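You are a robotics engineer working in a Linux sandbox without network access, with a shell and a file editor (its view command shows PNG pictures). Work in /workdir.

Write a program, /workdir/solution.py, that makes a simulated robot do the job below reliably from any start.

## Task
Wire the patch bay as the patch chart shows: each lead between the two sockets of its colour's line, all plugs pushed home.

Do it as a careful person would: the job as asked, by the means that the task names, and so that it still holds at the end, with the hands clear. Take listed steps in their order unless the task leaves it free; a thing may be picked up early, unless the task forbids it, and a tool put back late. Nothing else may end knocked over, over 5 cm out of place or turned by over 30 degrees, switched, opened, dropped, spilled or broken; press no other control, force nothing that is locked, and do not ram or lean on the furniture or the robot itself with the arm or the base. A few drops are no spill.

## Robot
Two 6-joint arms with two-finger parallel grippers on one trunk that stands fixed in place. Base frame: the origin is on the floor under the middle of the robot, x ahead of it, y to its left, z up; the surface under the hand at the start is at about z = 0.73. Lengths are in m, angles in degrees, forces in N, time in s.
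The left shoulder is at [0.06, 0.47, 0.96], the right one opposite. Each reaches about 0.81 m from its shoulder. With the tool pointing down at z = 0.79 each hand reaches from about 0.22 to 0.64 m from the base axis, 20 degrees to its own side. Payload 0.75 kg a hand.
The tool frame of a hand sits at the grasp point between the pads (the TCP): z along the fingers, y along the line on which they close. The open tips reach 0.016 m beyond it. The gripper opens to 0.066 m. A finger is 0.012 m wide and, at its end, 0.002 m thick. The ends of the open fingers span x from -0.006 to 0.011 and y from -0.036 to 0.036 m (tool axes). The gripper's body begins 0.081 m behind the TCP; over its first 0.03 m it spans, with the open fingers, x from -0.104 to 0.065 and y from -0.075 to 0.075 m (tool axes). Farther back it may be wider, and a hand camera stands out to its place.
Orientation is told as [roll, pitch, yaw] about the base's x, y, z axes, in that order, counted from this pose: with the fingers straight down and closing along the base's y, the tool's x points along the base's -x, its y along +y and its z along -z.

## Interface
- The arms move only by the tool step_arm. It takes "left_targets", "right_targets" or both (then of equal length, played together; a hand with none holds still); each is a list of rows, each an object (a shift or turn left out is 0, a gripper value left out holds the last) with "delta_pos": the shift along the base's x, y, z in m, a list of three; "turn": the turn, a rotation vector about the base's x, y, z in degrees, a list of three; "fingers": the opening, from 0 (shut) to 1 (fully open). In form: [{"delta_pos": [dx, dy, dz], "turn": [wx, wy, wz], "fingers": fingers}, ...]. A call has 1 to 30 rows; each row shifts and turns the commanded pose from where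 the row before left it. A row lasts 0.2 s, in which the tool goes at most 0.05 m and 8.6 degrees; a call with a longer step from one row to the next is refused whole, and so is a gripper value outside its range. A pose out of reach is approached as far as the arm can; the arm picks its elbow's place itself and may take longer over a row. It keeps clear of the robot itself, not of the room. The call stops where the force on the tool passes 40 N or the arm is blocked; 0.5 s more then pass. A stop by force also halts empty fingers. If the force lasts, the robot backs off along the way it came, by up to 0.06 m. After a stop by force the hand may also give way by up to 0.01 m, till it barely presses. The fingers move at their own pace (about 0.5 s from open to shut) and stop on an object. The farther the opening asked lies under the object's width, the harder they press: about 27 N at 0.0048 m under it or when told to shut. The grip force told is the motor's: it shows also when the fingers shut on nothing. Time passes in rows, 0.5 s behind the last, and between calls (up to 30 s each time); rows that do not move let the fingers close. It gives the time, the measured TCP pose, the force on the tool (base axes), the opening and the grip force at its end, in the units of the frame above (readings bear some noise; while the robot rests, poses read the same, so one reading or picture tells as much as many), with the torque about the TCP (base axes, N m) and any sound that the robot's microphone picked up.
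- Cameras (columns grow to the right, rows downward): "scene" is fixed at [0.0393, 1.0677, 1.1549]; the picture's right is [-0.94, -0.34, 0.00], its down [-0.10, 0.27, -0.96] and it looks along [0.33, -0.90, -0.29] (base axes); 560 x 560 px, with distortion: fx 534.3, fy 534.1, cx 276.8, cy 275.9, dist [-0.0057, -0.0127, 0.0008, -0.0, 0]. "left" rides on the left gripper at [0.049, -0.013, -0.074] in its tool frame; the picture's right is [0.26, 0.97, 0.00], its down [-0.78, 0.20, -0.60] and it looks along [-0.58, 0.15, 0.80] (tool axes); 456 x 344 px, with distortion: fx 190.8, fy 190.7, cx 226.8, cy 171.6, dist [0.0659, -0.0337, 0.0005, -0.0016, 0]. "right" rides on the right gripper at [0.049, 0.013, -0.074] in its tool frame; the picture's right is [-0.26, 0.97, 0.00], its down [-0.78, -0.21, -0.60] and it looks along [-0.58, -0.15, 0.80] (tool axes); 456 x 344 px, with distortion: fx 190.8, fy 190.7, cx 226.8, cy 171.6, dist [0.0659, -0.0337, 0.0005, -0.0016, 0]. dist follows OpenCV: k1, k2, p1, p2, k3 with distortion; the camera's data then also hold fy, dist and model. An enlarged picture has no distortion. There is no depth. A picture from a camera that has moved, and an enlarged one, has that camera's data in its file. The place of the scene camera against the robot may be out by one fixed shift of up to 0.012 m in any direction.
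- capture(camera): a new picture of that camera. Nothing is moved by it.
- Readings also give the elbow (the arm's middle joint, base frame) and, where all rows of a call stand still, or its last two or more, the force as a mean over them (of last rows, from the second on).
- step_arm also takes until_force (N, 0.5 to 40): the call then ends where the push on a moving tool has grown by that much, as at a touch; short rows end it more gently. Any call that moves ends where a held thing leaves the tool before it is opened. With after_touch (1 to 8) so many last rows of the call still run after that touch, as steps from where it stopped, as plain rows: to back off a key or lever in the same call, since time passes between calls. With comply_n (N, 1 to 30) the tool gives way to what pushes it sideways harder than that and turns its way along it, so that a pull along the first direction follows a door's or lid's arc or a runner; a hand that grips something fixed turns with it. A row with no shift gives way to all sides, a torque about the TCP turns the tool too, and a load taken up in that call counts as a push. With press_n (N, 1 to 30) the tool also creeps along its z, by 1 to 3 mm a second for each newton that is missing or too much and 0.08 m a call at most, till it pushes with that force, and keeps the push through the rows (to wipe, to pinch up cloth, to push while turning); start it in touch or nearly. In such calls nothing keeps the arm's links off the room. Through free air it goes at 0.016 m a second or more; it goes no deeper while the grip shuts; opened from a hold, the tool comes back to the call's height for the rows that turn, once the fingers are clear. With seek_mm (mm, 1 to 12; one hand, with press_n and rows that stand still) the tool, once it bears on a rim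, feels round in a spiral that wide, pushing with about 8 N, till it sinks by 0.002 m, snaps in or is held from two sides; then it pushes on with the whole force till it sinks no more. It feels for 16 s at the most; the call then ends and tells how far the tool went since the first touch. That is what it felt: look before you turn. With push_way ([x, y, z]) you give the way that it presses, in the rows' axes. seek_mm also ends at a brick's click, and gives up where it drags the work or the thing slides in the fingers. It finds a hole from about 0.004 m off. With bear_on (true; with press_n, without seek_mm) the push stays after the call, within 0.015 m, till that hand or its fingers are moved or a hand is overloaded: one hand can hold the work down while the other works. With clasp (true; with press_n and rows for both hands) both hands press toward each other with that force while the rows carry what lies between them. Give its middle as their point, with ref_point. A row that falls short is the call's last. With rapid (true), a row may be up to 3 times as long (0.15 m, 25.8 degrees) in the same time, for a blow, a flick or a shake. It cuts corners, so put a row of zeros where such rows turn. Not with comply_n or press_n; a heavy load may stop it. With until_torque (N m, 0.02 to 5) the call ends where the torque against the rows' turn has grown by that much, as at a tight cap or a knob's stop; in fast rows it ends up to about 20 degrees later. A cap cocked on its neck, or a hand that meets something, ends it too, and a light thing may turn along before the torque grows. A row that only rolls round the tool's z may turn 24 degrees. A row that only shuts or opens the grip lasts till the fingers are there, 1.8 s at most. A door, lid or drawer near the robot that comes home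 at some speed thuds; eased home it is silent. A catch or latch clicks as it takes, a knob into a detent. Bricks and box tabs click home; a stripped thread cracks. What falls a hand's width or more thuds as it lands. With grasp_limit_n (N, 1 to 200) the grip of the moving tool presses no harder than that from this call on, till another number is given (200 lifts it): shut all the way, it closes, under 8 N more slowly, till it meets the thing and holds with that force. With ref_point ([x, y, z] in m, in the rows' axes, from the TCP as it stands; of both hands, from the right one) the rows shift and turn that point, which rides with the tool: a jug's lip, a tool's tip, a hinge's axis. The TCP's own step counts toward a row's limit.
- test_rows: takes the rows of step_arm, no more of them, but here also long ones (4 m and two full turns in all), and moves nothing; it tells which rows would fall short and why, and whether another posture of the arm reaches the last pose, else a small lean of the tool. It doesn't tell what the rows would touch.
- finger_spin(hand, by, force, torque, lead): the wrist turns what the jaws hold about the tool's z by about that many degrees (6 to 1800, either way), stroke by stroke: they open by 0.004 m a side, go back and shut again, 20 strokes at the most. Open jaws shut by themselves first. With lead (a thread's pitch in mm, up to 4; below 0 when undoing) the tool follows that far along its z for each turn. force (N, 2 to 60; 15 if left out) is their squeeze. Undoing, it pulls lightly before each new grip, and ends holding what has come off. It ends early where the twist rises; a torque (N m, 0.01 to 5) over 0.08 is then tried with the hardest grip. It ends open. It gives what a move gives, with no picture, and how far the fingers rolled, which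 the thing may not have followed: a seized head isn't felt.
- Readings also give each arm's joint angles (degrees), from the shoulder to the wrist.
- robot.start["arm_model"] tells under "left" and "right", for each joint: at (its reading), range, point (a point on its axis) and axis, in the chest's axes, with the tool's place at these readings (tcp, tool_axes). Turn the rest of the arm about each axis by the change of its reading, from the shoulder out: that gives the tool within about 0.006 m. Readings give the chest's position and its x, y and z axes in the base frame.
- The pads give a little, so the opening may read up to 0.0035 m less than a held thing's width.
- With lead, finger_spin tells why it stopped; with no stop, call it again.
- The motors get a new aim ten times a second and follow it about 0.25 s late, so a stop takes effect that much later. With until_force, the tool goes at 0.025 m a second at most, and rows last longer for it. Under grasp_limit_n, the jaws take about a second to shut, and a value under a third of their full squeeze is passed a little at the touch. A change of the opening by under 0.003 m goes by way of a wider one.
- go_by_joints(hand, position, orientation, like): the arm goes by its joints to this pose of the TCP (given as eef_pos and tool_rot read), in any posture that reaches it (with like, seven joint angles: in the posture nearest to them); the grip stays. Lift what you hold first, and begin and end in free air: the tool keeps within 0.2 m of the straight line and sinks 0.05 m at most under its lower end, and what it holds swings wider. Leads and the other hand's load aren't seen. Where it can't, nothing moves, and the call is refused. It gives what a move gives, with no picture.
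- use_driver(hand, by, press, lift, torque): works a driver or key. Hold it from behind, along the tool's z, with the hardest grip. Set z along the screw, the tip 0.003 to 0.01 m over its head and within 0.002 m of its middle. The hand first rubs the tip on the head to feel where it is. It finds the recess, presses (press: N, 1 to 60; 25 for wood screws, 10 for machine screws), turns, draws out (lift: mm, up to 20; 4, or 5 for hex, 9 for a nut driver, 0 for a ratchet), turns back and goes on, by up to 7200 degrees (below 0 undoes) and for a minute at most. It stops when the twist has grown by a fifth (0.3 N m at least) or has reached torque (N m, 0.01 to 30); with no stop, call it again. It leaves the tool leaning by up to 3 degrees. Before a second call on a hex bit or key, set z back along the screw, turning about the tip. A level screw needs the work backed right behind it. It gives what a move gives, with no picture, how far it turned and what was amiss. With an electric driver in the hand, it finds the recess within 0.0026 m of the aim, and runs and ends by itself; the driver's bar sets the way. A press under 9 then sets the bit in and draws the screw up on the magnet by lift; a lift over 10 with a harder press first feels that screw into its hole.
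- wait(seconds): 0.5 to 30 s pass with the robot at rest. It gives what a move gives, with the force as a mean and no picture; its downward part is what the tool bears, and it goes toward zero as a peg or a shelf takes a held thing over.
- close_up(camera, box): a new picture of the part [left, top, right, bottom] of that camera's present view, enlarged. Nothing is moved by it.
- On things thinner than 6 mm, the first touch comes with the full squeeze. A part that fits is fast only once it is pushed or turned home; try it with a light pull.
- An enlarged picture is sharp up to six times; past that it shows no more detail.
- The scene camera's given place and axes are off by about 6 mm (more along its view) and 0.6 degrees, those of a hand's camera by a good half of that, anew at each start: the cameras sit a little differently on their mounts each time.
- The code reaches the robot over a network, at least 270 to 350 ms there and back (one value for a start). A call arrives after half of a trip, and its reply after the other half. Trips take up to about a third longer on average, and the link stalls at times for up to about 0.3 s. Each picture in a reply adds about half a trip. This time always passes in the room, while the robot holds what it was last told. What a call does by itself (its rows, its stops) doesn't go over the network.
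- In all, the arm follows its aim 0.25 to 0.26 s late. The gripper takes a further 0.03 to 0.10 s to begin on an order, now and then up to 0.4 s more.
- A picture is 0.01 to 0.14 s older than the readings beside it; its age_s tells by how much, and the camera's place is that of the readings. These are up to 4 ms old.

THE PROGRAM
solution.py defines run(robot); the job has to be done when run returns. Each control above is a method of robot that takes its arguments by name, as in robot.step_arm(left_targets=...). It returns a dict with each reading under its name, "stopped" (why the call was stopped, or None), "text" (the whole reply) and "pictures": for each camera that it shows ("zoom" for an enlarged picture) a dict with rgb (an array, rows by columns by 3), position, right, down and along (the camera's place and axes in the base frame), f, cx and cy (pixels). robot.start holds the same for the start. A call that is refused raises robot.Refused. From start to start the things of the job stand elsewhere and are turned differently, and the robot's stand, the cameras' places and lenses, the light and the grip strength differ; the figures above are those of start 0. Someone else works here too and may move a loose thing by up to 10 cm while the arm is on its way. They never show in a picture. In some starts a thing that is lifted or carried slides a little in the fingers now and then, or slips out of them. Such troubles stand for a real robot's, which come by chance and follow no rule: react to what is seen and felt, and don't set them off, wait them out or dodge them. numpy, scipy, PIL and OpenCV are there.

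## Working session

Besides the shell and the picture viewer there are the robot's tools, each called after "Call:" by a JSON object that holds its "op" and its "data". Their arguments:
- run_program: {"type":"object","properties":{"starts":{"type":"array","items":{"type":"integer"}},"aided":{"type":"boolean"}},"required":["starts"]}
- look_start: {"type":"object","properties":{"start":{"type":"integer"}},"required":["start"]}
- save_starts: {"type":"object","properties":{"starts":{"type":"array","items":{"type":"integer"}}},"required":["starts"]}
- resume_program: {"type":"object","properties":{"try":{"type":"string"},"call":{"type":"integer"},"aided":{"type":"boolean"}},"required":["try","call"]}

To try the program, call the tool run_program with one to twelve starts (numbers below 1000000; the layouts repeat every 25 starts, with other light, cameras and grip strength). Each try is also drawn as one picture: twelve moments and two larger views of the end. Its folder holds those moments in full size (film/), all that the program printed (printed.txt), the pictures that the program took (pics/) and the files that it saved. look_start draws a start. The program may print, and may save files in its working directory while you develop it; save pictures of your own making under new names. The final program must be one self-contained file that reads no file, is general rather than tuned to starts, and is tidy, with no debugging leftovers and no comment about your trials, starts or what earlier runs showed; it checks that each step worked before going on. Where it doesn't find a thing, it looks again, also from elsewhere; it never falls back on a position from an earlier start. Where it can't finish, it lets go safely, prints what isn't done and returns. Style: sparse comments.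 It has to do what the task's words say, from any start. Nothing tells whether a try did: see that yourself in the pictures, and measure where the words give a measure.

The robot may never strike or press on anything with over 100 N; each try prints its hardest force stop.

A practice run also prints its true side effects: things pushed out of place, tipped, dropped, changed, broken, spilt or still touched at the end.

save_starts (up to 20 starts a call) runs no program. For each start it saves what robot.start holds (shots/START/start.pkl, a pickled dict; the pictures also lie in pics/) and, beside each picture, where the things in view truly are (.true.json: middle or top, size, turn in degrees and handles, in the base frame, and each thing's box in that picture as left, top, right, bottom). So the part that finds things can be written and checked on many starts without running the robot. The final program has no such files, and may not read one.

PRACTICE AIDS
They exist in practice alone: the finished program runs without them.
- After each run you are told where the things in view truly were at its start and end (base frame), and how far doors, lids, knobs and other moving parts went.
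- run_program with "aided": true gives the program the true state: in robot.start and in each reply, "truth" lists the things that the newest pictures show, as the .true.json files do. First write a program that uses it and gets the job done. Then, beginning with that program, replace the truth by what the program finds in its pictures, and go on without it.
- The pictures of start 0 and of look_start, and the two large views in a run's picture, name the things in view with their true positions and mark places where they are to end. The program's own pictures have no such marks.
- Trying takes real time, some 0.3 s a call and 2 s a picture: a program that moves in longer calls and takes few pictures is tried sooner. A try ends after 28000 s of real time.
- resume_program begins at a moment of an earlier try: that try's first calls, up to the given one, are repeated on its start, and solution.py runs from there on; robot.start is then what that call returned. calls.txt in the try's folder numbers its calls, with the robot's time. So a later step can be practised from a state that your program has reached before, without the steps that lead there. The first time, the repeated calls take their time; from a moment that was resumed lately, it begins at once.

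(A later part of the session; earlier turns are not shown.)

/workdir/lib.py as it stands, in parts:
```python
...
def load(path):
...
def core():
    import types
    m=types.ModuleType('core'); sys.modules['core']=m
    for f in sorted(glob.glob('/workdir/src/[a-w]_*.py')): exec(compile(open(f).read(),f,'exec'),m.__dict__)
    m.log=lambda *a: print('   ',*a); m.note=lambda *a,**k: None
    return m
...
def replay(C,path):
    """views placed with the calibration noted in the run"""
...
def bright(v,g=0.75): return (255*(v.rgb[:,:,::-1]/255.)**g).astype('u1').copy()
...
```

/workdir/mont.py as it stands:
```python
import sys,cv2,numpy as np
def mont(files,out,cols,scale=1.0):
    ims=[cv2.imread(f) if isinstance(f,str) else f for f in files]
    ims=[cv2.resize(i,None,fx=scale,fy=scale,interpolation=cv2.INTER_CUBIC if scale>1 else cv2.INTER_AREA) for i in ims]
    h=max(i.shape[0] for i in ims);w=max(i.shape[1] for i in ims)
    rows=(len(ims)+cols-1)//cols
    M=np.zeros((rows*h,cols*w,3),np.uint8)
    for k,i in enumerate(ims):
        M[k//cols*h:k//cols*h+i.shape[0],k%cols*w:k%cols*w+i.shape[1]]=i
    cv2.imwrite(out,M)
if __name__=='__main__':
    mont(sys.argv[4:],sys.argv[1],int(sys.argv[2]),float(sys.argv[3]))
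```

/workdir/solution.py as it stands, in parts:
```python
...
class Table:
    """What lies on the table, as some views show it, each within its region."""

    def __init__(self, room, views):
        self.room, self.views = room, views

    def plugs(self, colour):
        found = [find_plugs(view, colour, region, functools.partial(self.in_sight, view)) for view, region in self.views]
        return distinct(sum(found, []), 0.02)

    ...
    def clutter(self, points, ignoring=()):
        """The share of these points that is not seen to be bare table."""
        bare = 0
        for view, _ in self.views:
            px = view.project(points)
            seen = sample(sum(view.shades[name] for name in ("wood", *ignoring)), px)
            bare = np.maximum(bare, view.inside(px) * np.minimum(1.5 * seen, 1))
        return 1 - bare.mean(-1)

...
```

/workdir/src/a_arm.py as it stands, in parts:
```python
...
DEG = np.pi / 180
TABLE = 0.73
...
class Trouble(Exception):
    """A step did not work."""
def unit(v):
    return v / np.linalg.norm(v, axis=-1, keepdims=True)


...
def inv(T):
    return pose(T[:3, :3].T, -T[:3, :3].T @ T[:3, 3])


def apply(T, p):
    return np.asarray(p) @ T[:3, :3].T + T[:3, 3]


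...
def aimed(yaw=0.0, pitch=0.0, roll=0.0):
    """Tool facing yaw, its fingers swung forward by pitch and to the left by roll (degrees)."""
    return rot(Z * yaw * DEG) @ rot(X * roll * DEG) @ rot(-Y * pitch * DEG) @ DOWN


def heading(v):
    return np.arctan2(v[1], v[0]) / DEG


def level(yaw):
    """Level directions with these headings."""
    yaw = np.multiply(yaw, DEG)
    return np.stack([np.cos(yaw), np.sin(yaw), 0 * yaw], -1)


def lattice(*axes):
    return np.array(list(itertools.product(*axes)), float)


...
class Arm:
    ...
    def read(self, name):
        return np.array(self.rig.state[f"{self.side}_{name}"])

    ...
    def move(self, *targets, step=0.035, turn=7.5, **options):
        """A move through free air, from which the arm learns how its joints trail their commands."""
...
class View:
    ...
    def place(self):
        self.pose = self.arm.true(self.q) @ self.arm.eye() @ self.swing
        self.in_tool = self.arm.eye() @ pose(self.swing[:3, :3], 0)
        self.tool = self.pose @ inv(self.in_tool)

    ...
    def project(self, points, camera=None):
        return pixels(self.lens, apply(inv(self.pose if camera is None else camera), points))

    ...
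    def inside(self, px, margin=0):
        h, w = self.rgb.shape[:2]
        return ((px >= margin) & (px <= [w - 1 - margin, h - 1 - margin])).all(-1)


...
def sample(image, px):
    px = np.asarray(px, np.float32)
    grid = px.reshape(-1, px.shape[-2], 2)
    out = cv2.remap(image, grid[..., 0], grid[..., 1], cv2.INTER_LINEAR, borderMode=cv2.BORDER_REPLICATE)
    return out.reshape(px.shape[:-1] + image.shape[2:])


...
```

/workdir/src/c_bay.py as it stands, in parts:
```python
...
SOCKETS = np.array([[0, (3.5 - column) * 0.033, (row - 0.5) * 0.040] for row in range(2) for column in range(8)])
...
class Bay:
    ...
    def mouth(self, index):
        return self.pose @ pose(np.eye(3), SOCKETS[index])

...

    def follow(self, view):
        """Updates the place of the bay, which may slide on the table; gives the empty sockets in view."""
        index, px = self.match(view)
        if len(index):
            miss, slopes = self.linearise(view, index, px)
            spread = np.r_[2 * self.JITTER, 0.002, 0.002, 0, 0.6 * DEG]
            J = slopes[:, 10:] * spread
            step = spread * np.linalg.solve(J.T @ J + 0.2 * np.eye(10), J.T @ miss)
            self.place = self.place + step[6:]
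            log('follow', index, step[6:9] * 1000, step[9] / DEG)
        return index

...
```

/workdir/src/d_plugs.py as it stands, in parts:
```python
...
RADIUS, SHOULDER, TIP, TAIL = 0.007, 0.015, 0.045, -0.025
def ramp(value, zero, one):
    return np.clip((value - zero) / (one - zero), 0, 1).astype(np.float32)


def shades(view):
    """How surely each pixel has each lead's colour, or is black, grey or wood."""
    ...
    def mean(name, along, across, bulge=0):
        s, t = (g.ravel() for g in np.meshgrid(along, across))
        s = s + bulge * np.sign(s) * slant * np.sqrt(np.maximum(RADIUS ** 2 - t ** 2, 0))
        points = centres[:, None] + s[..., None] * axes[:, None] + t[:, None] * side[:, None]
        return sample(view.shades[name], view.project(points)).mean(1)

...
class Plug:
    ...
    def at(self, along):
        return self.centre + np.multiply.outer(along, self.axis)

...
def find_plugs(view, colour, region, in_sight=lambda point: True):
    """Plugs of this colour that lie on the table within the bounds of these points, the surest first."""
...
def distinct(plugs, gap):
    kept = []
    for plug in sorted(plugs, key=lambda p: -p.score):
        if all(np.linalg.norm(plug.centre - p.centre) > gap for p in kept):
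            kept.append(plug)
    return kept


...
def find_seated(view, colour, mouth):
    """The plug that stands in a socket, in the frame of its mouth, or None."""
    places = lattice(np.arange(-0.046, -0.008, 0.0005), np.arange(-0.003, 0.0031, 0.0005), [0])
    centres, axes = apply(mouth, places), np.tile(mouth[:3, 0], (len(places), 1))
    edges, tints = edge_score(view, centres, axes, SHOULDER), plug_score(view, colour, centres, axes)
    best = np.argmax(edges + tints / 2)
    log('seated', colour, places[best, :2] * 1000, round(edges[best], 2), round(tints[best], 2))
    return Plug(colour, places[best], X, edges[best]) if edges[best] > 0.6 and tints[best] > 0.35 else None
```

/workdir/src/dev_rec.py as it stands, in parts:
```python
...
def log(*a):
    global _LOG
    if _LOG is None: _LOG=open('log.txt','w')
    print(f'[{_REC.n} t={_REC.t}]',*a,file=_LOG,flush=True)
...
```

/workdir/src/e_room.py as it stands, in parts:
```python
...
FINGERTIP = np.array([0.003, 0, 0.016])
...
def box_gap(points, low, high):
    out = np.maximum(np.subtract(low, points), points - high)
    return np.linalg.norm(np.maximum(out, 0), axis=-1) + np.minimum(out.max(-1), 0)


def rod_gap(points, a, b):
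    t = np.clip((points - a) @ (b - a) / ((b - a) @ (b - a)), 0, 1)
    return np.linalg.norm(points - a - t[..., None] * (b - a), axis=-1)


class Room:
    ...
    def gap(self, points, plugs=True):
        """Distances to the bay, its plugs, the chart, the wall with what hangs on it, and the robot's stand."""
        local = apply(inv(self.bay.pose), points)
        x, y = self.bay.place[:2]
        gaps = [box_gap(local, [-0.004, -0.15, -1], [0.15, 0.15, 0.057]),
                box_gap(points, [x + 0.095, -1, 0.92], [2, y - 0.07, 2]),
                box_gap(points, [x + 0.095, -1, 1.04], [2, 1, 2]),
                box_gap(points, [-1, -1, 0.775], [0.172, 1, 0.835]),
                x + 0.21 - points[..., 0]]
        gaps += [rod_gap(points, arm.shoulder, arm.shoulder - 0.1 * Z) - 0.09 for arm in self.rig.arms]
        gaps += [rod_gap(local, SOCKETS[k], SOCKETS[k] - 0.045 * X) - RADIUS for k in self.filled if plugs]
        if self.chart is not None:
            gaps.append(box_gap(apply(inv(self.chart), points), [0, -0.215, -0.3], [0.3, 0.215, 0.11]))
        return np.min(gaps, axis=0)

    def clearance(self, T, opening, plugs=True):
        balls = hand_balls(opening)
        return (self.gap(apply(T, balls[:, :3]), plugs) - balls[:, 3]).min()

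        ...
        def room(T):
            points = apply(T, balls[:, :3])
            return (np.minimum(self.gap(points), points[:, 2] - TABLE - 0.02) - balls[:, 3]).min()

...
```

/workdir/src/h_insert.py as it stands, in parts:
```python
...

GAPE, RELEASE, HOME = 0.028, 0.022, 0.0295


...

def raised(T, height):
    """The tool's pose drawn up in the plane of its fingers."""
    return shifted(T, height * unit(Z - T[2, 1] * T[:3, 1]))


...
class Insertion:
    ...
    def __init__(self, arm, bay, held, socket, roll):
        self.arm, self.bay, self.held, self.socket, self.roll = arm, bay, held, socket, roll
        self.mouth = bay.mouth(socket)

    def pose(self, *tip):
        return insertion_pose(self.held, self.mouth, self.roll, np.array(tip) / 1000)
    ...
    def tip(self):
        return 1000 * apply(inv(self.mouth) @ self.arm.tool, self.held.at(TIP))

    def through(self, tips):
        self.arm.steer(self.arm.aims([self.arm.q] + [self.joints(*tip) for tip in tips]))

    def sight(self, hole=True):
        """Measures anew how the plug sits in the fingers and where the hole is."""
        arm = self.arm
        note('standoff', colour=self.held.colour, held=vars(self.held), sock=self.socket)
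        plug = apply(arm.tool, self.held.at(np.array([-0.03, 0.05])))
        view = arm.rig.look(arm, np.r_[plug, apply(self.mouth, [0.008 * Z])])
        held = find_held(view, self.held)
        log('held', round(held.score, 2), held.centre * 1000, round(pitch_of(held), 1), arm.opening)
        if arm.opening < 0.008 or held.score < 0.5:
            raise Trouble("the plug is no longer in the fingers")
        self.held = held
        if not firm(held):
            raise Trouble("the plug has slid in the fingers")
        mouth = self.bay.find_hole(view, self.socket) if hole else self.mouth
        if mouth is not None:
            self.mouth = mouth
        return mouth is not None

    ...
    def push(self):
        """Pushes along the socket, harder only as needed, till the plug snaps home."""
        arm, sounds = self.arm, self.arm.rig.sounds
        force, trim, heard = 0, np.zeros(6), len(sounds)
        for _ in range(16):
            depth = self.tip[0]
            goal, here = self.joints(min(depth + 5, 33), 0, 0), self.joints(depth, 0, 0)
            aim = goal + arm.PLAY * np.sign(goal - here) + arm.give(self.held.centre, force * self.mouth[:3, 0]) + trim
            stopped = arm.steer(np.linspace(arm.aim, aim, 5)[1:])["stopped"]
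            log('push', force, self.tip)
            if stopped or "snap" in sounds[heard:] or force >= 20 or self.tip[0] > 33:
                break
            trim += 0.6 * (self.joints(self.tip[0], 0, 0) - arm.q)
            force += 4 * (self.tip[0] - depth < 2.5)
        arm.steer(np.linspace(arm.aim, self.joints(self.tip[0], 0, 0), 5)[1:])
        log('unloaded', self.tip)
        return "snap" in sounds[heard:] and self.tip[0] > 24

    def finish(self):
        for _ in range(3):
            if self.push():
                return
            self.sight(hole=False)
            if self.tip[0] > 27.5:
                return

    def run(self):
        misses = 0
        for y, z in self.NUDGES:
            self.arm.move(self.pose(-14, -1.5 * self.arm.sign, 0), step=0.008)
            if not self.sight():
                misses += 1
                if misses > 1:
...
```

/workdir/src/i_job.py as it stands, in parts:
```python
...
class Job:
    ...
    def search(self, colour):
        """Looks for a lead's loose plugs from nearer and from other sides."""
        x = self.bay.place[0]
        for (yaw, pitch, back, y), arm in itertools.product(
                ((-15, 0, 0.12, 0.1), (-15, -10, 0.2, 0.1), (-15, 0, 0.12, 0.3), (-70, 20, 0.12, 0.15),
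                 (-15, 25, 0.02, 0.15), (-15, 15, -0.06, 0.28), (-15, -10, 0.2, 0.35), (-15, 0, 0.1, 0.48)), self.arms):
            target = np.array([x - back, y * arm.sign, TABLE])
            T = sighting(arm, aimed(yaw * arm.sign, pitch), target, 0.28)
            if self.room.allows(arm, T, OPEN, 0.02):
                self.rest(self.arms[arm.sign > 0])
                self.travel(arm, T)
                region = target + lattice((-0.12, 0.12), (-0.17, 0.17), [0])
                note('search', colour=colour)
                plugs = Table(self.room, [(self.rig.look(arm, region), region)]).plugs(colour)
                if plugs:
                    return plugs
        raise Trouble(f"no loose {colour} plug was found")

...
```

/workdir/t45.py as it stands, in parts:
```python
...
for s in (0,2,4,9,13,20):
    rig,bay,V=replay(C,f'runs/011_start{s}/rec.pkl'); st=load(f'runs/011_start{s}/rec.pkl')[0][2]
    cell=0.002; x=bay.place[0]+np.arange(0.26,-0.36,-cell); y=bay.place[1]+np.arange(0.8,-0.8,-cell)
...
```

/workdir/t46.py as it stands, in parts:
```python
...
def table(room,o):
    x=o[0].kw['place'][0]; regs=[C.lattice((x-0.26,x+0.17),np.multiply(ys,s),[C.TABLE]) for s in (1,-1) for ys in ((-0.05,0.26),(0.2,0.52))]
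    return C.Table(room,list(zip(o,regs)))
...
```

View /workdir/v/a.png

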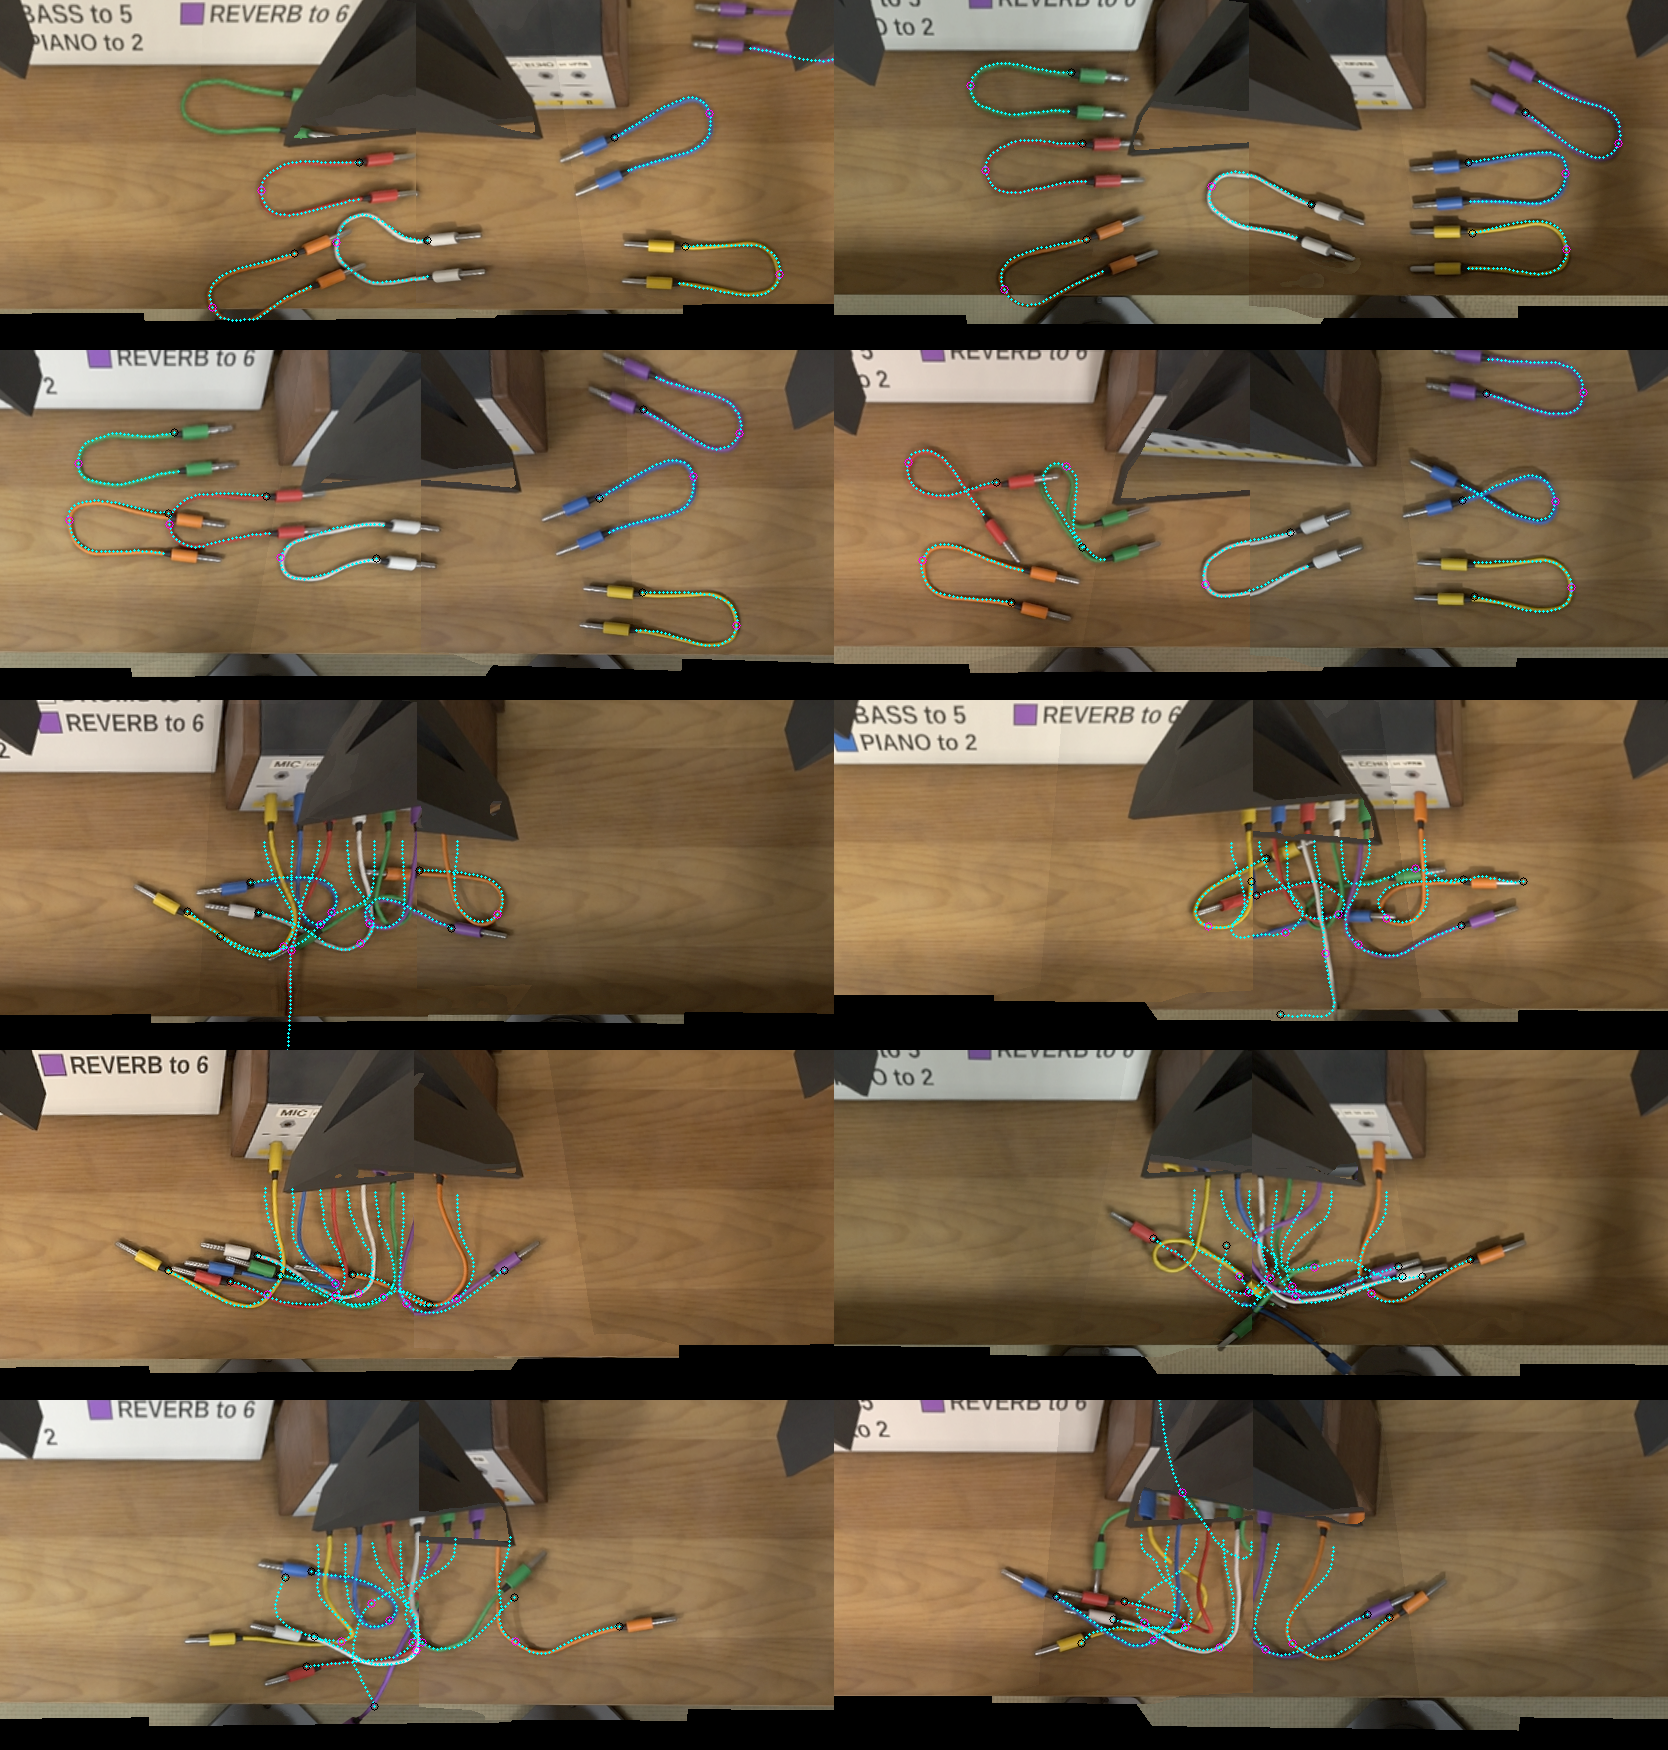

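```bash
cd /workdir && p(){ awk -v a=$2 -v b=$3 '{n=substr($1,2)+0; if(n>=a&&n<=b)print}' runs/011_start$1/log.txt | grep -v "costs\|plugs \[\|File\|raise\|Trace\|core\|^ \|^$\|finger room\|hover\|triang" | sed 's/  */ /g' | cut -c1-130; }; p 4 659 705; echo; grep follow runs/011_start9/log.txt | sed 's/  */ /g' | cut -c1-120 | tail -7; p 9 553 575 | grep -v "push\|near"; python3 - <<'E'
from lib import *
from mont import mont
C=core(); C.log=lambda *a:None
ims=[]
for s,a,b in ((4,664,712),(9,556,630)):
    rig,bay,V=replay(C,f'runs/011_start{s}/rec.pkl')
    for v in [v for v in V if a<=v.n<=b and v.tag in('standoff','after','lifted')][:6]:
        im=cv2.resize(bright(v),(456,344),interpolation=cv2.INTER_AREA); cv2.putText(im,f"{s} {v.n} {v.tag} {v.kw.get('colour')}",(5,18),0,0.6,(0,255,255),2); ims.append(im)
mont(ims,'v/a.png',3,1.0)
E
```

```text
[659 t=1056.5] ===== orange 12 left -20 22 -10
[665 t=1069.5] down [ 1.793 -1.053 -2.176] 1.5086233913286229
[666 t=1070.7] shut 1.1916780054399556 0.0125
[668 t=1072.1] lifted 0.71 [ 2.556 1.184 15.063] 19.5 0.0125 True
[668 t=1072.1] way (0, 0)
[671 t=1078.6] held 0.8 [ 3.262 0.808 13.603] 22.2 0.0125
[671 t=1078.6] hole [0.05 0.5 ] 0.99
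[672 t=1081.0] near [-6.368 -2.831 0.798]
[673 t=1082.0] near [-3.89 -1.897 -1.695]
[674 t=1087.0] poke [ 0.68 -2.048 -3.28 ]
[675 t=1088.6] again [ 0.927 -1.161 -2.307]
[676 t=1090.3] again [ 0.614 -0.05 -1.583]
[678 t=1091.6] held 0.78 [ 3.502 1.201 13.165] 21.8 0.0125
[678 t=1091.6] hole [0.3 0.3] 1.0
[679 t=1094.0] near [-6.221 -1.548 1.954]
[680 t=1095.1] near [-3.127 -1.102 1.055]
[681 t=1100.1] poke [ 2.577 -0.113 -1.229]
[682 t=1101.5] confirm [ 4.106 -0.059 -0.661]
[684 t=1103.0] held 0.79 [ 3.77 1.073 12.85 ] 21.1 0.0125
[684 t=1103.0] hole [-0.2 0.3] 1.0
[685 t=1105.4] near [-3.374 0.571 3.532]
[686 t=1106.5] near [-1.67 -1.173 0.483]
[687 t=1111.3] poke [ 0.751 -1.002 -2.424]
[688 t=1113.0] again [ 1.079 -0.863 -2.06 ]
[689 t=1114.8] again [ 2.115 0.266 -1.424]
[690 t=1116.2] confirm [ 6.751 0.634 -1.35 ]
[691 t=1118.0] push 0 [ 8.826 0.093 -1.194]
[692 t=1119.6] push 4 [10.936 0.381 -1.353]
[693 t=1121.4] push 8 [13.791 0.617 -1.408]
[694 t=1123.2] push 8 [16.348 0.597 -1.345]
[695 t=1124.8] push 8 [17.098 0.386 -1.431]
[696 t=1126.9] step_arm stopped in row 4 (left hand): the force on the tool passed its limit at 40 N (the readings are from after 
[696 t=1126.9] push 12 [17.078 0.287 -1.241]
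[697 t=1128.5] unloaded [17.039 0.397 -1.199]
[698 t=1128.5] held 0.73 [ 3.435 1.128 13.566] 17.6 0.0125
[699 t=1131.3] push 0 [15.833 0.286 -1.589]
[700 t=1133.0] push 4 [16.71 0.283 -1.567]
[701 t=1134.7] push 8 [17.463 0.652 -1.767]
[702 t=1136.3] push 12 [17.709 0.745 -1.785]
[703 t=1138.3] step_arm stopped in row 4 (left hand): the arm was blocked; the commanded pose is now the measured one []
[703 t=1138.3] push 16 [17.856 0.746 -1.56 ]
[704 t=1140.0] unloaded [17.646 0.82 -1.57 ]
[705 t=1140.0] held 0.73 [ 3.398 1.267 14.029] 15.6 0.0123

[326 t=553.0] follow [ 6 3 15 14] [0.358 0.13 0. ] -0.08959648064119564
[375 t=651.0] follow [ 6 11 10 12] [-0.538 -0.609 0. ] 0.00292592021994049
[423 t=733.9] follow [ 6 9 8 15 14 13 11 10] [0.538 0.463 0. ] 0.02806558105688582
[454 t=791.5] follow [ 6 14 13 11] [0.132 0.076 0. ] 0.045440628878333916
[493 t=854.9] follow [ 6 11 9 8 14 13] [-0.617 -0.299 0. ] 0.07651228092823263
[624 t=1069.6] follow [13 11 8] [4.592 5.295 0. ] -2.3287483188916043
[665 t=1133.8] follow [11] [3.925 4.477 0. ] -0.09626235253485742
[553 t=946.0] ===== yellow 9 left -46 22 0
[558 t=956.7] down [-0.853 0.167 -3.863] 3.9010902651650525
[559 t=957.9] shut 4.014024810188532 0.0123
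[561 t=959.2] lifted 0.83 [ 8.125 -0.086 10.602] 25.5 0.0123 True
[561 t=959.2] way (0, 0)
[564 t=967.1] held 0.85 [9.608 0.129 8.355] 27.1 0.0123
[565 t=969.5] set down 6 [-0.12 0.228 -0.049] 120.0
[569 t=979.3] TROUBLE the plug has slid in the fingers
[575 t=986.5] ===== yellow 9 left -39 22 -10
```

View /workdir/v/a.png

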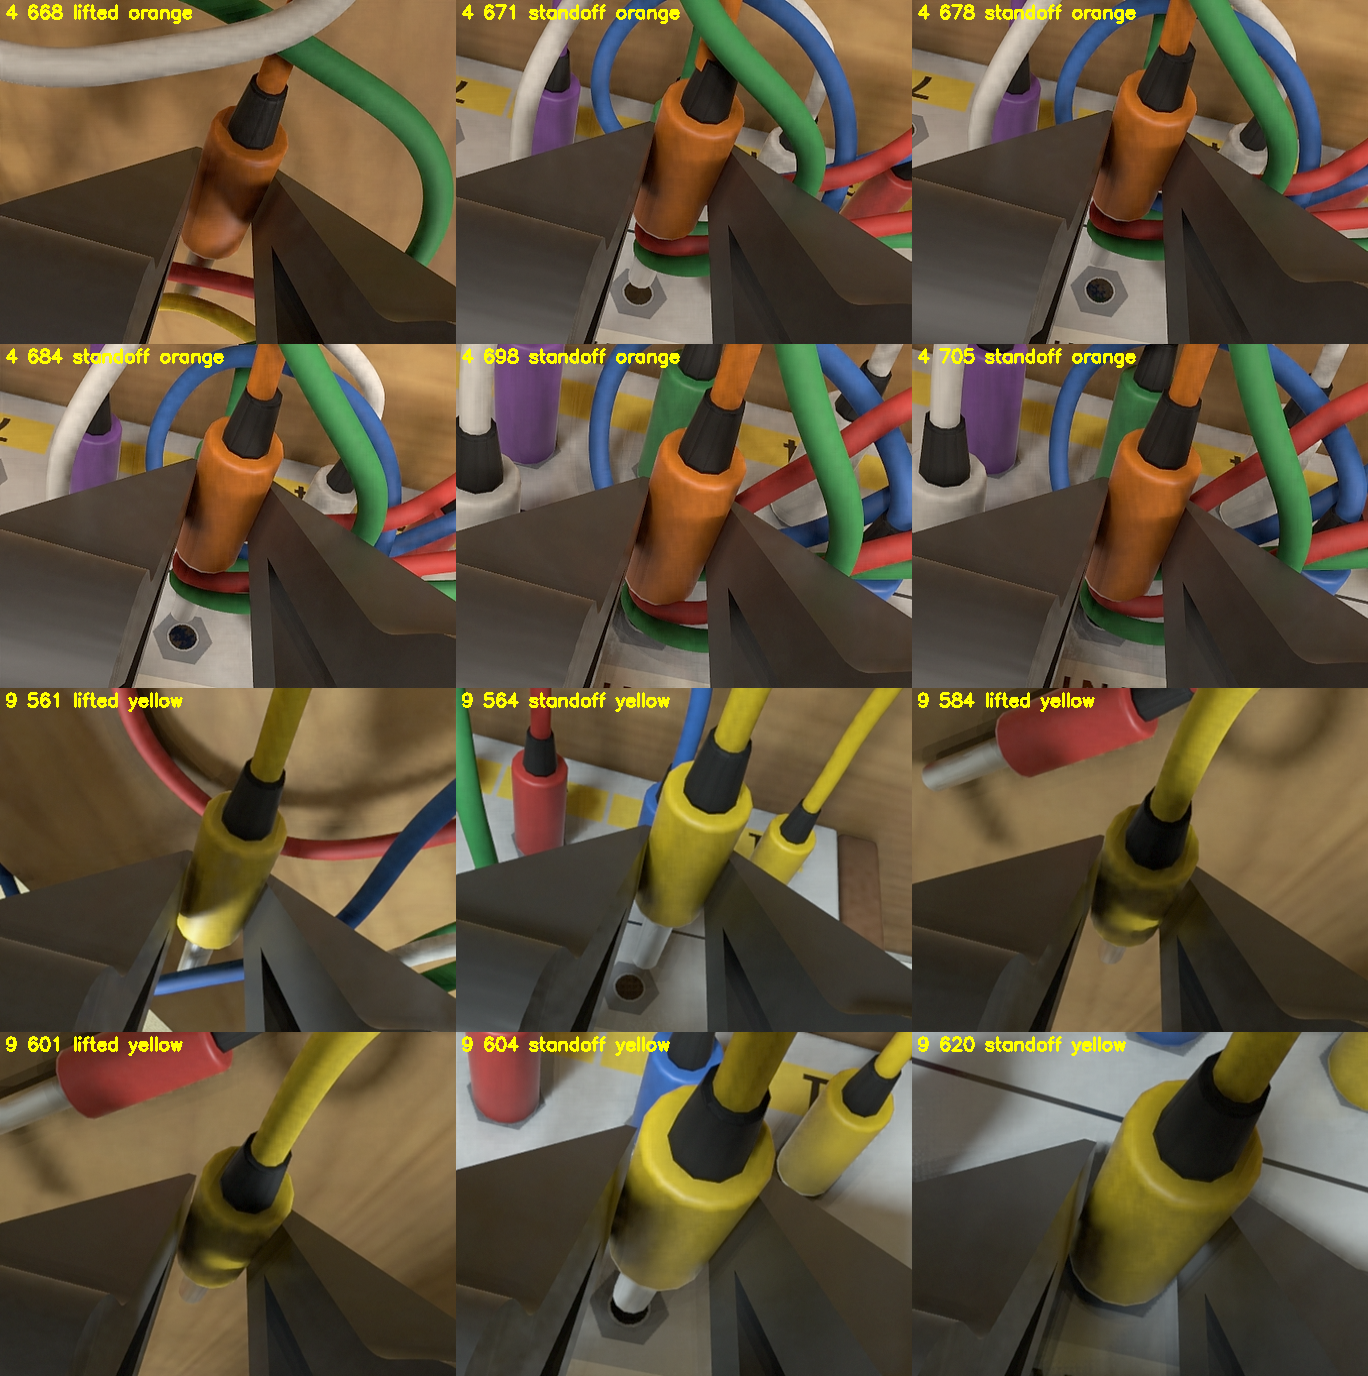

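```bash
cd /workdir && p(){ awk -v a=$2 -v b=$3 '{n=substr($1,2)+0; if(n>=a&&n<=b)print}' runs/011_start$1/log.txt | grep -v "costs\|plugs \[\|File\|raise\|Trace\|core\|^ \|^$\|finger room\|hover\|triang" | sed 's/  */ /g' | cut -c1-130; }; p 9 593 667; echo; p 9 429 455 | grep "push\|snap\|unl"; python3 - <<'E'
from lib import *
L=load('runs/011_start9/rec.pkl'); n=0
for e in L[1:]:
    if e[0]=='note': continue
    n+=1
    if 607<=n<=621 and 'left_force' in e[2]: print(n,e[2]['left_force'],e[2].get('heard'))
E
grep -h "push" runs/011_start*/log.txt | awk '{print $4}' | sort -n | uniq -c
```

```text
[593 t=1013.8] ===== yellow 9 left -31 22 0
[598 t=1025.7] down [ 1.024 -0.451 -2.481] 1.9166033261786009
[599 t=1026.9] shut 1.1137072223932343 0.0123
[601 t=1028.2] lifted 0.61 [4.085 0.427 8.899] 36.7 0.0122 True
[601 t=1028.2] way (0, 0)
[604 t=1035.8] held 0.65 [5.025 0.182 6.678] 35.4 0.012
[604 t=1035.8] hole [0.075 0.475] 0.73
[605 t=1038.2] near [-4.075 -0.181 -1.527]
[606 t=1039.3] near [-2.848 -0.833 0.21 ]
[607 t=1044.3] poke [ 3.899 -0.582 -2.022]
[608 t=1045.7] confirm [ 7.739 1.015 -0.533]
[609 t=1047.4] push 0 [12.683 0.506 -0.48 ]
[610 t=1049.0] push 0 [15.152 0.017 -1.076]
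[611 t=1050.7] push 4 [19.658 0.044 -1.388]
[612 t=1052.4] push 4 [22.275 -0.101 -1.283]
[613 t=1054.0] push 4 [23.215 -0.133 -1.673]
[614 t=1055.7] push 8 [24.453 -0.312 -1.596]
[615 t=1057.3] push 12 [28.055 0.156 -1.63 ]
[616 t=1059.0] push 12 [30.973 -0.051 -1.599]
[617 t=1060.7] push 12 [31.368 -0.106 -1.596]
[618 t=1062.5] push 16 [39.236 4.024 -0.582]
[619 t=1064.1] unloaded [42.621 7.691 -0.813]
[620 t=1064.1] held 0.6 [10.328 1.549 4.149] 42.2 0.0126
[624 t=1069.6] follow [13 11 8] [4.592 5.295 0. ] -2.3287483188916043
[625 t=1069.6] seated yellow [-16. 1.5] 0.99 0.74
[630 t=1073.5] ===== red 8 left -65 22 0
[635 t=1083.9] down [ 1.072 -0.542 -0.032] -0.37156367063895246
[636 t=1085.2] shut -0.5753167298085948 0.0121
[638 t=1086.6] lifted 0.89 [ 3.394 0.086 10.471] 22.2 0.0121 True
[638 t=1086.6] way (0, 0)
[641 t=1092.4] held 0.93 [ 3.528 0.065 10.149] 22.3 0.0121
[641 t=1092.4] hole [1.45 0.85] 0.86
[642 t=1094.4] near [-6.854 3.192 -6.038]
[643 t=1095.7] near [-2.424 -0.319 -0.562]
[644 t=1100.8] poke [ 3.208 -0.478 -2.889]
[645 t=1102.2] confirm [ 3.818 -0.795 -2.866]
[647 t=1103.7] held 0.89 [ 3.427 0.043 10.504] 22.0 0.0121
[647 t=1103.7] hole [1.65 0.5 ] 0.86
[648 t=1105.8] near [-5.501 2.673 -2.912]
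[649 t=1106.8] near [-0.441 -1.167 4.384]
[650 t=1111.7] poke [ 2.386 -2.727 1.752]
[651 t=1113.4] again [ 4.288 0.269 -0.064]
[652 t=1114.8] confirm [ 5.228 -0.252 -0.647]
[653 t=1116.4] push 0 [ 8.15 0.051 -0.951]
[654 t=1118.2] push 0 [11.192 -0.101 -0.852]
[655 t=1119.8] push 0 [13.159 0.074 -0.853]
[656 t=1121.5] push 4 [18.519 0.078 -0.255]
[657 t=1123.1] push 4 [20.538 0.275 -0.548]
[658 t=1124.8] push 8 [22.173 -0.312 -0.336]
[659 t=1126.4] push 12 [33.221 4.77 0.586]
[660 t=1128.0] unloaded [33.079 4.691 0.408]
[661 t=1128.0] held 0.75 [4.744 0.206 9.461] 24.7 0.0126
[665 t=1133.8] follow [11] [3.925 4.477 0. ] -0.09626235253485742
[666 t=1133.8] seated red [-16. 3.] 0.89 0.73

[445 t=779.1] push 0 [ 8.631 0.496 -2.045]
[446 t=780.9] push 4 [10.25 0.438 -2.467]
[447 t=782.6] push 8 [17.85 0.389 0.846]
[448 t=784.3] push 8 [22.785 0.579 0.861]
[449 t=786.0] step_arm None ['heard: snap']
[449 t=786.0] push 8 [28.48 0.325 1.333]
[450 t=787.6] unloaded [28.481 0.155 1.249]
607 [5.6, -10.7, -3.5] None
608 [-7.4, 9.8, 2.2] None
609 [-6.6, 9.8, 2.4] None
610 [-10.7, 12.6, 4.4] None
611 [-9.1, 3.0, 0.8] None
612 [-14.3, 11.3, 1.4] None
613 [-16.0, 12.2, 3.5] None
614 [-19.9, 10.9, 1.4] None
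615 [-20.2, 5.1, -1.5] None
616 [-24.8, 9.3, -0.8] None
617 [-23.9, 9.3, -3.6] None
618 [-20.5, 1.8, -6.7] None
619 [-7.1, 12.8, 0.0] None
621 [1.6, -1.9, 0.4] None
    118 0
    140 4
    162 8
     75 12
     13 16
```

```bash
cd /workdir && cat > src/g_table.py <<'E'


# ---------------------------------------------------------------- the table top

LENGTH, STRIDE, CORD = 0.27, 0.005, 0.0022
# A cable is set in a U. Its hand is 1 if it leads to the left of the plug it was traced from, else -1.
Cable = collections.namedtuple("Cable", "colour path hand score")


def mirrored(half):
    return np.r_[half, np.multiply(half, [1, -1])]


# A lead at rest, measured from the middle of its bend: along it and across it.
SPAN = 0.145
U_CABLE = mirrored([(0, 0.008), (0.008, 0.022), (0.02, 0.033), (0.04, 0.037), (0.06, 0.034), (0.08, 0.029),
                    (0.1, 0.024)])
U_PLUGS = mirrored(lattice(np.arange(0.115, 0.2, 0.01), np.arange(0.004, 0.045, 0.005)))


def laid_out(shape, origins, axes):
    return origins[:, None] + shape[:, :1] * axes[:, None] + shape[:, 1:] * np.cross(Z, axes)[:, None]


def mate_of(plug, hand, spread):
    """Where a lead's other plug lies when the U is spread open by this angle."""
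    back, aside = (np.interp(spread, (0, 25, 50, 70, 90), v)
                   for v in ((0, 0.055, 0.095, 0.122, 0.155), (0.043, 0.098, 0.127, 0.14, 0.15)))
    yaw = heading(plug.axis)
    centre = plug.centre - back * level(yaw) + hand * aside * level(yaw + 90)
    return Plug(plug.colour, np.r_[centre[:2], TABLE + RADIUS], level(yaw + hand * spread), 1)


class Table:
    """What lies on the table, as some views show it, each within its region."""

    def __init__(self, room, views):
        self.room, self.views = room, views
        self.plugs, self.trace = functools.cache(self.plugs), functools.cache(self.trace)

    def plugs(self, colour):
        found = [find_plugs(view, colour, region, functools.partial(self.in_sight, view)) for view, region in self.views]
        return distinct(sum(found, []), 0.02)

    def in_sight(self, view, point):
        ray = point + np.outer(np.arange(0, 0.2, 0.004), unit(view.pose[:3, 3] - point))
        return self.room.gap(ray, plugs=False).min() > 0 and self.room.plug_gap(ray).min() > 0.005

    def shade(self, points, *names):
        """How surely some view shows one of these shades at each point."""
        seen = 0
        for view, _ in self.views:
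            px = view.project(points)
            seen = np.maximum(seen, view.inside(px) * sum(sample(view.shades[name], px) for name in names))
        return seen

    def clutter(self, points, *ignoring):
        """The share of these points that is not seen to be bare table."""
        return 1 - np.minimum(1.5 * self.shade(points, "wood", *ignoring), 1).mean(-1)

    def trace(self, plug):
        """Follows the cable from a plug to its other end."""
        turns, start = np.array([0, 4, -4, 10, -10, 18, -18, 30, -30]), plug.at(TAIL)
        paths, yaws, scores = start[None, None], np.array([heading(-plug.axis)]), np.zeros(1)
        for run in np.arange(STRIDE, LENGTH + 0.001, STRIDE):
            yaws = np.add.outer(yaws, turns).ravel()
            ends = np.repeat(paths[:, -1], len(turns), 0) + STRIDE * level(yaws)
            ends[:, 2] = np.interp(run, (0.02, 0.12), (start[2], TABLE + CORD))
            own = self.shade(ends, plug.colour)
            scores = np.add.outer(scores, -0.5 * (turns / 30) ** 2).ravel() + own
            scores -= 0.6 * (1 - own) * self.shade(ends, "wood")
            order = np.argsort(-scores)
            cells = np.c_[ends[:, :2] / 0.0015, yaws / 10].round()[order]
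            best = order[np.sort(np.unique(cells, axis=0, return_index=True)[1])[:250]]
            paths = np.concatenate([paths[best // len(turns)], ends[best, None]], 1)
            yaws, scores = yaws[best], scores[best]
        return Cable(plug.colour, paths[0], 1 if yaws[0] < heading(-plug.axis) else -1, scores[0] / len(paths[0]))

    def cord(self, colour, point, yaw):
        """The nearest straight bit of this cable: its middle and heading, or None."""
        aside, turn = lattice(np.arange(-0.014, 0.0141, 0.0005), np.arange(-30, 31, 5)).T
        centres, axes = point + aside[:, None] * level(yaw + 90), level(yaw + turn)
        on, off = (self.shade(laid_out(lattice(np.linspace(-0.006, 0.006, 7), across), centres, axes), colour).mean(1)
                   for across in ((-0.0015, 0, 0.0015), (-0.0045, 0.0045)))
        scores = on - off - 10 * np.abs(aside)
        best = scores.argmax()
        log('cord', round(aside[best] * 1000, 1), turn[best], round(scores[best], 2))
        return (centres[best], yaw + turn[best]) if scores[best] > 0.45 else None

    def berths(self, colour, centres, axes):
        """The cost of laying plugs of this colour here: each needs bare table round it."""
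        points = laid_out(lattice(np.arange(-0.03, 0.05, 0.005), np.arange(-0.024, 0.025, 0.004)), centres, axes)
        return 150 * self.clutter(points, colour) + self.room.hazard(points[:, ::11])

    def beds(self, colour, stowed):
        """Costs, bends and headings for laying a lead down whole, the best first; if stowed, out of the way."""
        x, y, yaws = lattice(np.arange(-0.2, 0.15, 0.01), np.arange(-0.56, 0.57, 0.02), np.arange(-180, 180, 15)).T
        bends, axes = np.c_[x, y, 0 * x] + [*self.room.bay.place[:2], TABLE + CORD], level(yaws)
        outline = laid_out(np.r_[U_CABLE[::3], mirrored([(SPAN + TIP, 0.025)])], bends, axes)
        costs = self.room.hazard(outline)
        if stowed:
            costs += 1000 * self.room.work_area(outline, 0.025).any(1)
            # Lanes side by side leave room for further leads.
            costs += 200 * np.abs((x + 0.0425) % 0.085 - 0.0425) + 30 * np.abs(axes[:, 0])
            costs += 10 * (axes[:, 1] * y > 0) + 60 * np.maximum(x, 0)
        else:
            costs += 1000 * (np.abs(bends[:, 1] + SPAN * axes[:, 1]) > 0.16)
        bends, yaws, axes, costs = (v[costs < 1000] for v in (bends, yaws, axes, costs))
        costs += sum(weight * self.clutter(laid_out(shape, bends, axes), colour)
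                     for weight, shape in ((200, U_PLUGS), (40, U_CABLE)))
        return [(costs[k], bends[k], yaws[k]) for k in np.argsort(costs)]
E
python3 - <<'E'
import re
p='src/e_room.py'; s=open(p).read()
s=s.replace('''        """Distances to the bay, its plugs, the chart, the wall with what hangs on it, and the robot's stand."""
        local = apply(inv(self.bay.pose), points)
        x, y = self.bay.place[:2]
        gaps = [box_gap(local, [-0.004, -0.15, -1], [0.15, 0.15, 0.057]),''','''        """Distances to the bay, its plugs, the chart, the wall with what hangs on it, the shelf and the stand."""
        x, y = self.bay.place[:2]
        gaps = [box_gap(apply(inv(self.bay.pose), points), [-0.004, -0.15, -1], [0.15, 0.15, 0.057]),''')
s=s.replace('''                x + 0.21 - points[..., 0]]''','''                x + 0.21 - points[..., 0], points[..., 1] - y + 0.595]''')
s=s.replace('''        gaps += [rod_gap(local, SOCKETS[k], SOCKETS[k] - 0.045 * X) - RADIUS for k in self.filled if plugs]
''','''        if plugs:
            gaps.append(self.plug_gap(points))
''')
s=s.replace('''    def clearance(self, T, opening, plugs=True):''','''    def plug_gap(self, points):
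        local = apply(inv(self.bay.pose), points)
        gaps = [rod_gap(local, SOCKETS[k], SOCKETS[k] - 0.045 * X) - RADIUS for k in self.filled]
        return np.min([np.ones(local.shape[:-1]), *gaps], axis=0)

    def hazard(self, outlines):
        """The cost of laying things down with these outlines, near the table's edges or an obstacle."""
        x, y, _ = np.moveaxis(outlines - self.bay.place[:3], -1, 0)
        off = (x < -0.222) | (np.abs(y) > 0.565) | (self.gap(outlines, plugs=False) < 0.015)
        return 1000.0 * off.any(1) + 15 * ramp(x.min(1), -0.195, -0.222)

    def work_area(self, points, border=0):
        """Whether points lie where the plugged leads need the table."""
        x, y, _ = np.moveaxis(points - self.bay.place[:3], -1, 0)
        return (x < border - 0.01) & (np.abs(y) < 0.295 + border)

    def clearance(self, T, opening, plugs=True):''')
open(p,'w').write(s)

p='src/h_insert.py'; s=open(p).read()
s=s.replace('''GAPE, RELEASE, HOME = 0.028, 0.022, 0.0295
''','''GAPE, RELEASE, PINCH, HOME = 0.028, 0.022, 0.018, 0.0295
''')
s=s.replace('''def raised(T, height):''','''def pinch_pose(point, yaw, pitch):
    """The tool's pose that has its fingertips at this point."""
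    R = aimed(yaw, pitch)
    return pose(R, point - R @ FINGERTIP + 0.004 * abs(R[2, 0]) * Z)


def raised(T, height):''')
s=s.replace('''    def finish(self):
        for _ in range(3):
            if self.push():
                return
            self.sight(hole=False)
            if self.tip[0] > 27.5:
                return
''','''    def finish(self):
        for _ in range(2):
            if self.push():
                return
            self.sight(hole=False)
            if self.tip[0] > 27.5:
                return
        self.jammed = self.tip[0] < 21
        raise Trouble("the plug does not go home")

    def withdraw(self):
        self.through([(x, 0, 0) for x in np.arange(self.tip[0], -22, -4)])
        self.arm.move(self.pose(-30, 0, 35), step=0.012)
''')
s=s.replace('''        self.mouth = bay.mouth(socket)

    def pose''','''        self.mouth, self.snapped, self.jammed = bay.mouth(socket), False, False

    def pose''')
s=s.replace('''        return "snap" in sounds[heard:] and self.tip[0] > 24
''','''        self.snapped = "snap" in sounds[heard:] and self.tip[0] > 24
''')
s=s.replace('''            if self.push():
                return
            self.sight(hole=False)''','''            self.push()
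            if self.snapped:
                return
            self.sight(hole=False)''')
open(p,'w').write(s)

p='src/c_bay.py'; s=open(p).read()
s=s.replace('''    def follow(self, view):''','''    def follow(self, view, slide=0.002):''')
s=s.replace('''0.002, 0.002, 0, 0.6 * DEG]''','''slide, slide, 0, slide / 0.19]''')
open(p,'w').write(s)
p='src/d_plugs.py'; s=open(p).read()
s=s.replace('tints[best] > 0.35','tints[best] > 0.3')
open(p,'w').write(s)
E
cat t35.py | head -40; cat t41.py | head -50
```

```text
import json,glob,numpy as np,cv2,pickle
from mont import mont
COL={'red':(0,0,255),'orange':(0,140,255),'yellow':(0,230,230),'green':(0,180,0),'blue':(255,100,0),'purple':(200,0,160),'white':(255,255,255)}
def things(s):
    T={}
    for f in glob.glob(f'shots/{s}/pics/*.true.json'):
        for t in json.load(open(f))['things']:
            T[(t['name'],tuple(t['centre']) if 'centre' in t else str(t))]=t
    return list(T.values())
if __name__=='__main__':
  ims=[]
  for s in range(25):
    im=np.full((230,400,3),60,np.uint8)
    P=lambda p:(int(200-p[1]*380),int(230-(p[0]-0.12)*380))
    names=set()
    for t in things(s):
        names.add(t['name'])
        c=t['name'].split()[0]
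        if 'plug' in t['name']:
            y=np.radians(t['yaw']); d=np.array([-np.sin(y),np.cos(y),0]); cc=np.array(t['centre'])
            cv2.line(im,P(cc-0.025*d),P(cc+0.005*d),COL[c],4); cv2.line(im,P(cc),P(cc+0.035*d),(170,170,170),2)
        elif 'corners' in t: cv2.polylines(im,[np.array([P(p) for p in t['corners']])],True,COL.get(c,(0,0,0)),1)
        elif 'centre' in t: cv2.circle(im,P(t['centre']),3,(0,0,0),-1); 
    cv2.putText(im,str(s),(3,15),0,0.5,(255,255,255)); cv2.rectangle(im,(0,0),(399,229),(0,0,0))
    ims.append(im)
    if s==0: print(names)
  mont(ims,'v/lay.png',5,1.0)
# offline planner check with the recorded scans
from lib import *
C=core(); import time; X,Y,Z,DEG=C.X,C.Y,C.Z,C.DEG
np.set_printoptions(precision=2)
C.log=lambda *a:None
for s in (0,2,4,9,13,20):
    path=f'runs/009_start{s}/rec.pkl'
    rig,bay,V=replay(C,path); N=[e for e in load(path) if e[0]=='note' and e[1]=='calibrated'][0][2]
    job=C.Job(rig.robot); job.rig=rig; job.arms=rig.arms; job.bay=bay; job.room=C.Room(rig,bay); job.room.chart=N['chart']; job.lines=N['lines']
    job.table=C.Table(job.room,[(v,np.array([[0.15,-0.55,0],[0.72,0.55,0]])) for v in V if v.tag=='scan'])
    print('start',s,bay.place)
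    C.log=lambda *a:print('  ',*a); t=time.time(); job.next_lead(job.pending()); print('   t',round(time.time()-t,2)); C.log=lambda *a:None
    for c,(lo,up) in job.lines.items():
        t=time.time(); P=job.table.plugs(c); G=[g for p in P[:3] for g in job.grips(p,lo)]
        if not G: print('  ',c,'NO GRIP',[(p.centre[:2]-bay.place[:2]) for p in P]); continue
        g=min(G,key=lambda g:g.cost); job.held=g.plug.moved(C.inv(C.grasp_pose(g.plug,g.pitch,g.roll))); way=C.firm(job.held) and job.way_in(g.arm,job.held,lo)
        out=f'{c:7s}{len(P)} {g.arm.side:5s} cost {g.cost:.0f} p{g.pitch} r{g.roll} at {g.plug.centre[:2]-bay.place[:2]} way {way and way[1]} ins {[a.side[0] for a in job.inserters(lo)]}{[a.side[0] for a in job.inserters(up)]}'
        if way:
            end=job.held.moved(C.Insertion(g.arm,bay,job.held,lo,way[1]).pose(-30,0,35))
            cost,m=job.landing(c,end.centre,job.inserters(up),lambda mate: mate.axis@end.axis<0.45 and job.hanging(g.arm,mate))
            out+=f' land {cost:.0f} {m and (m.centre[:2]-bay.place[:2],round(C.heading(m.axis)))}'
        print('  ',out,f'{time.time()-t:.1f}s')
```

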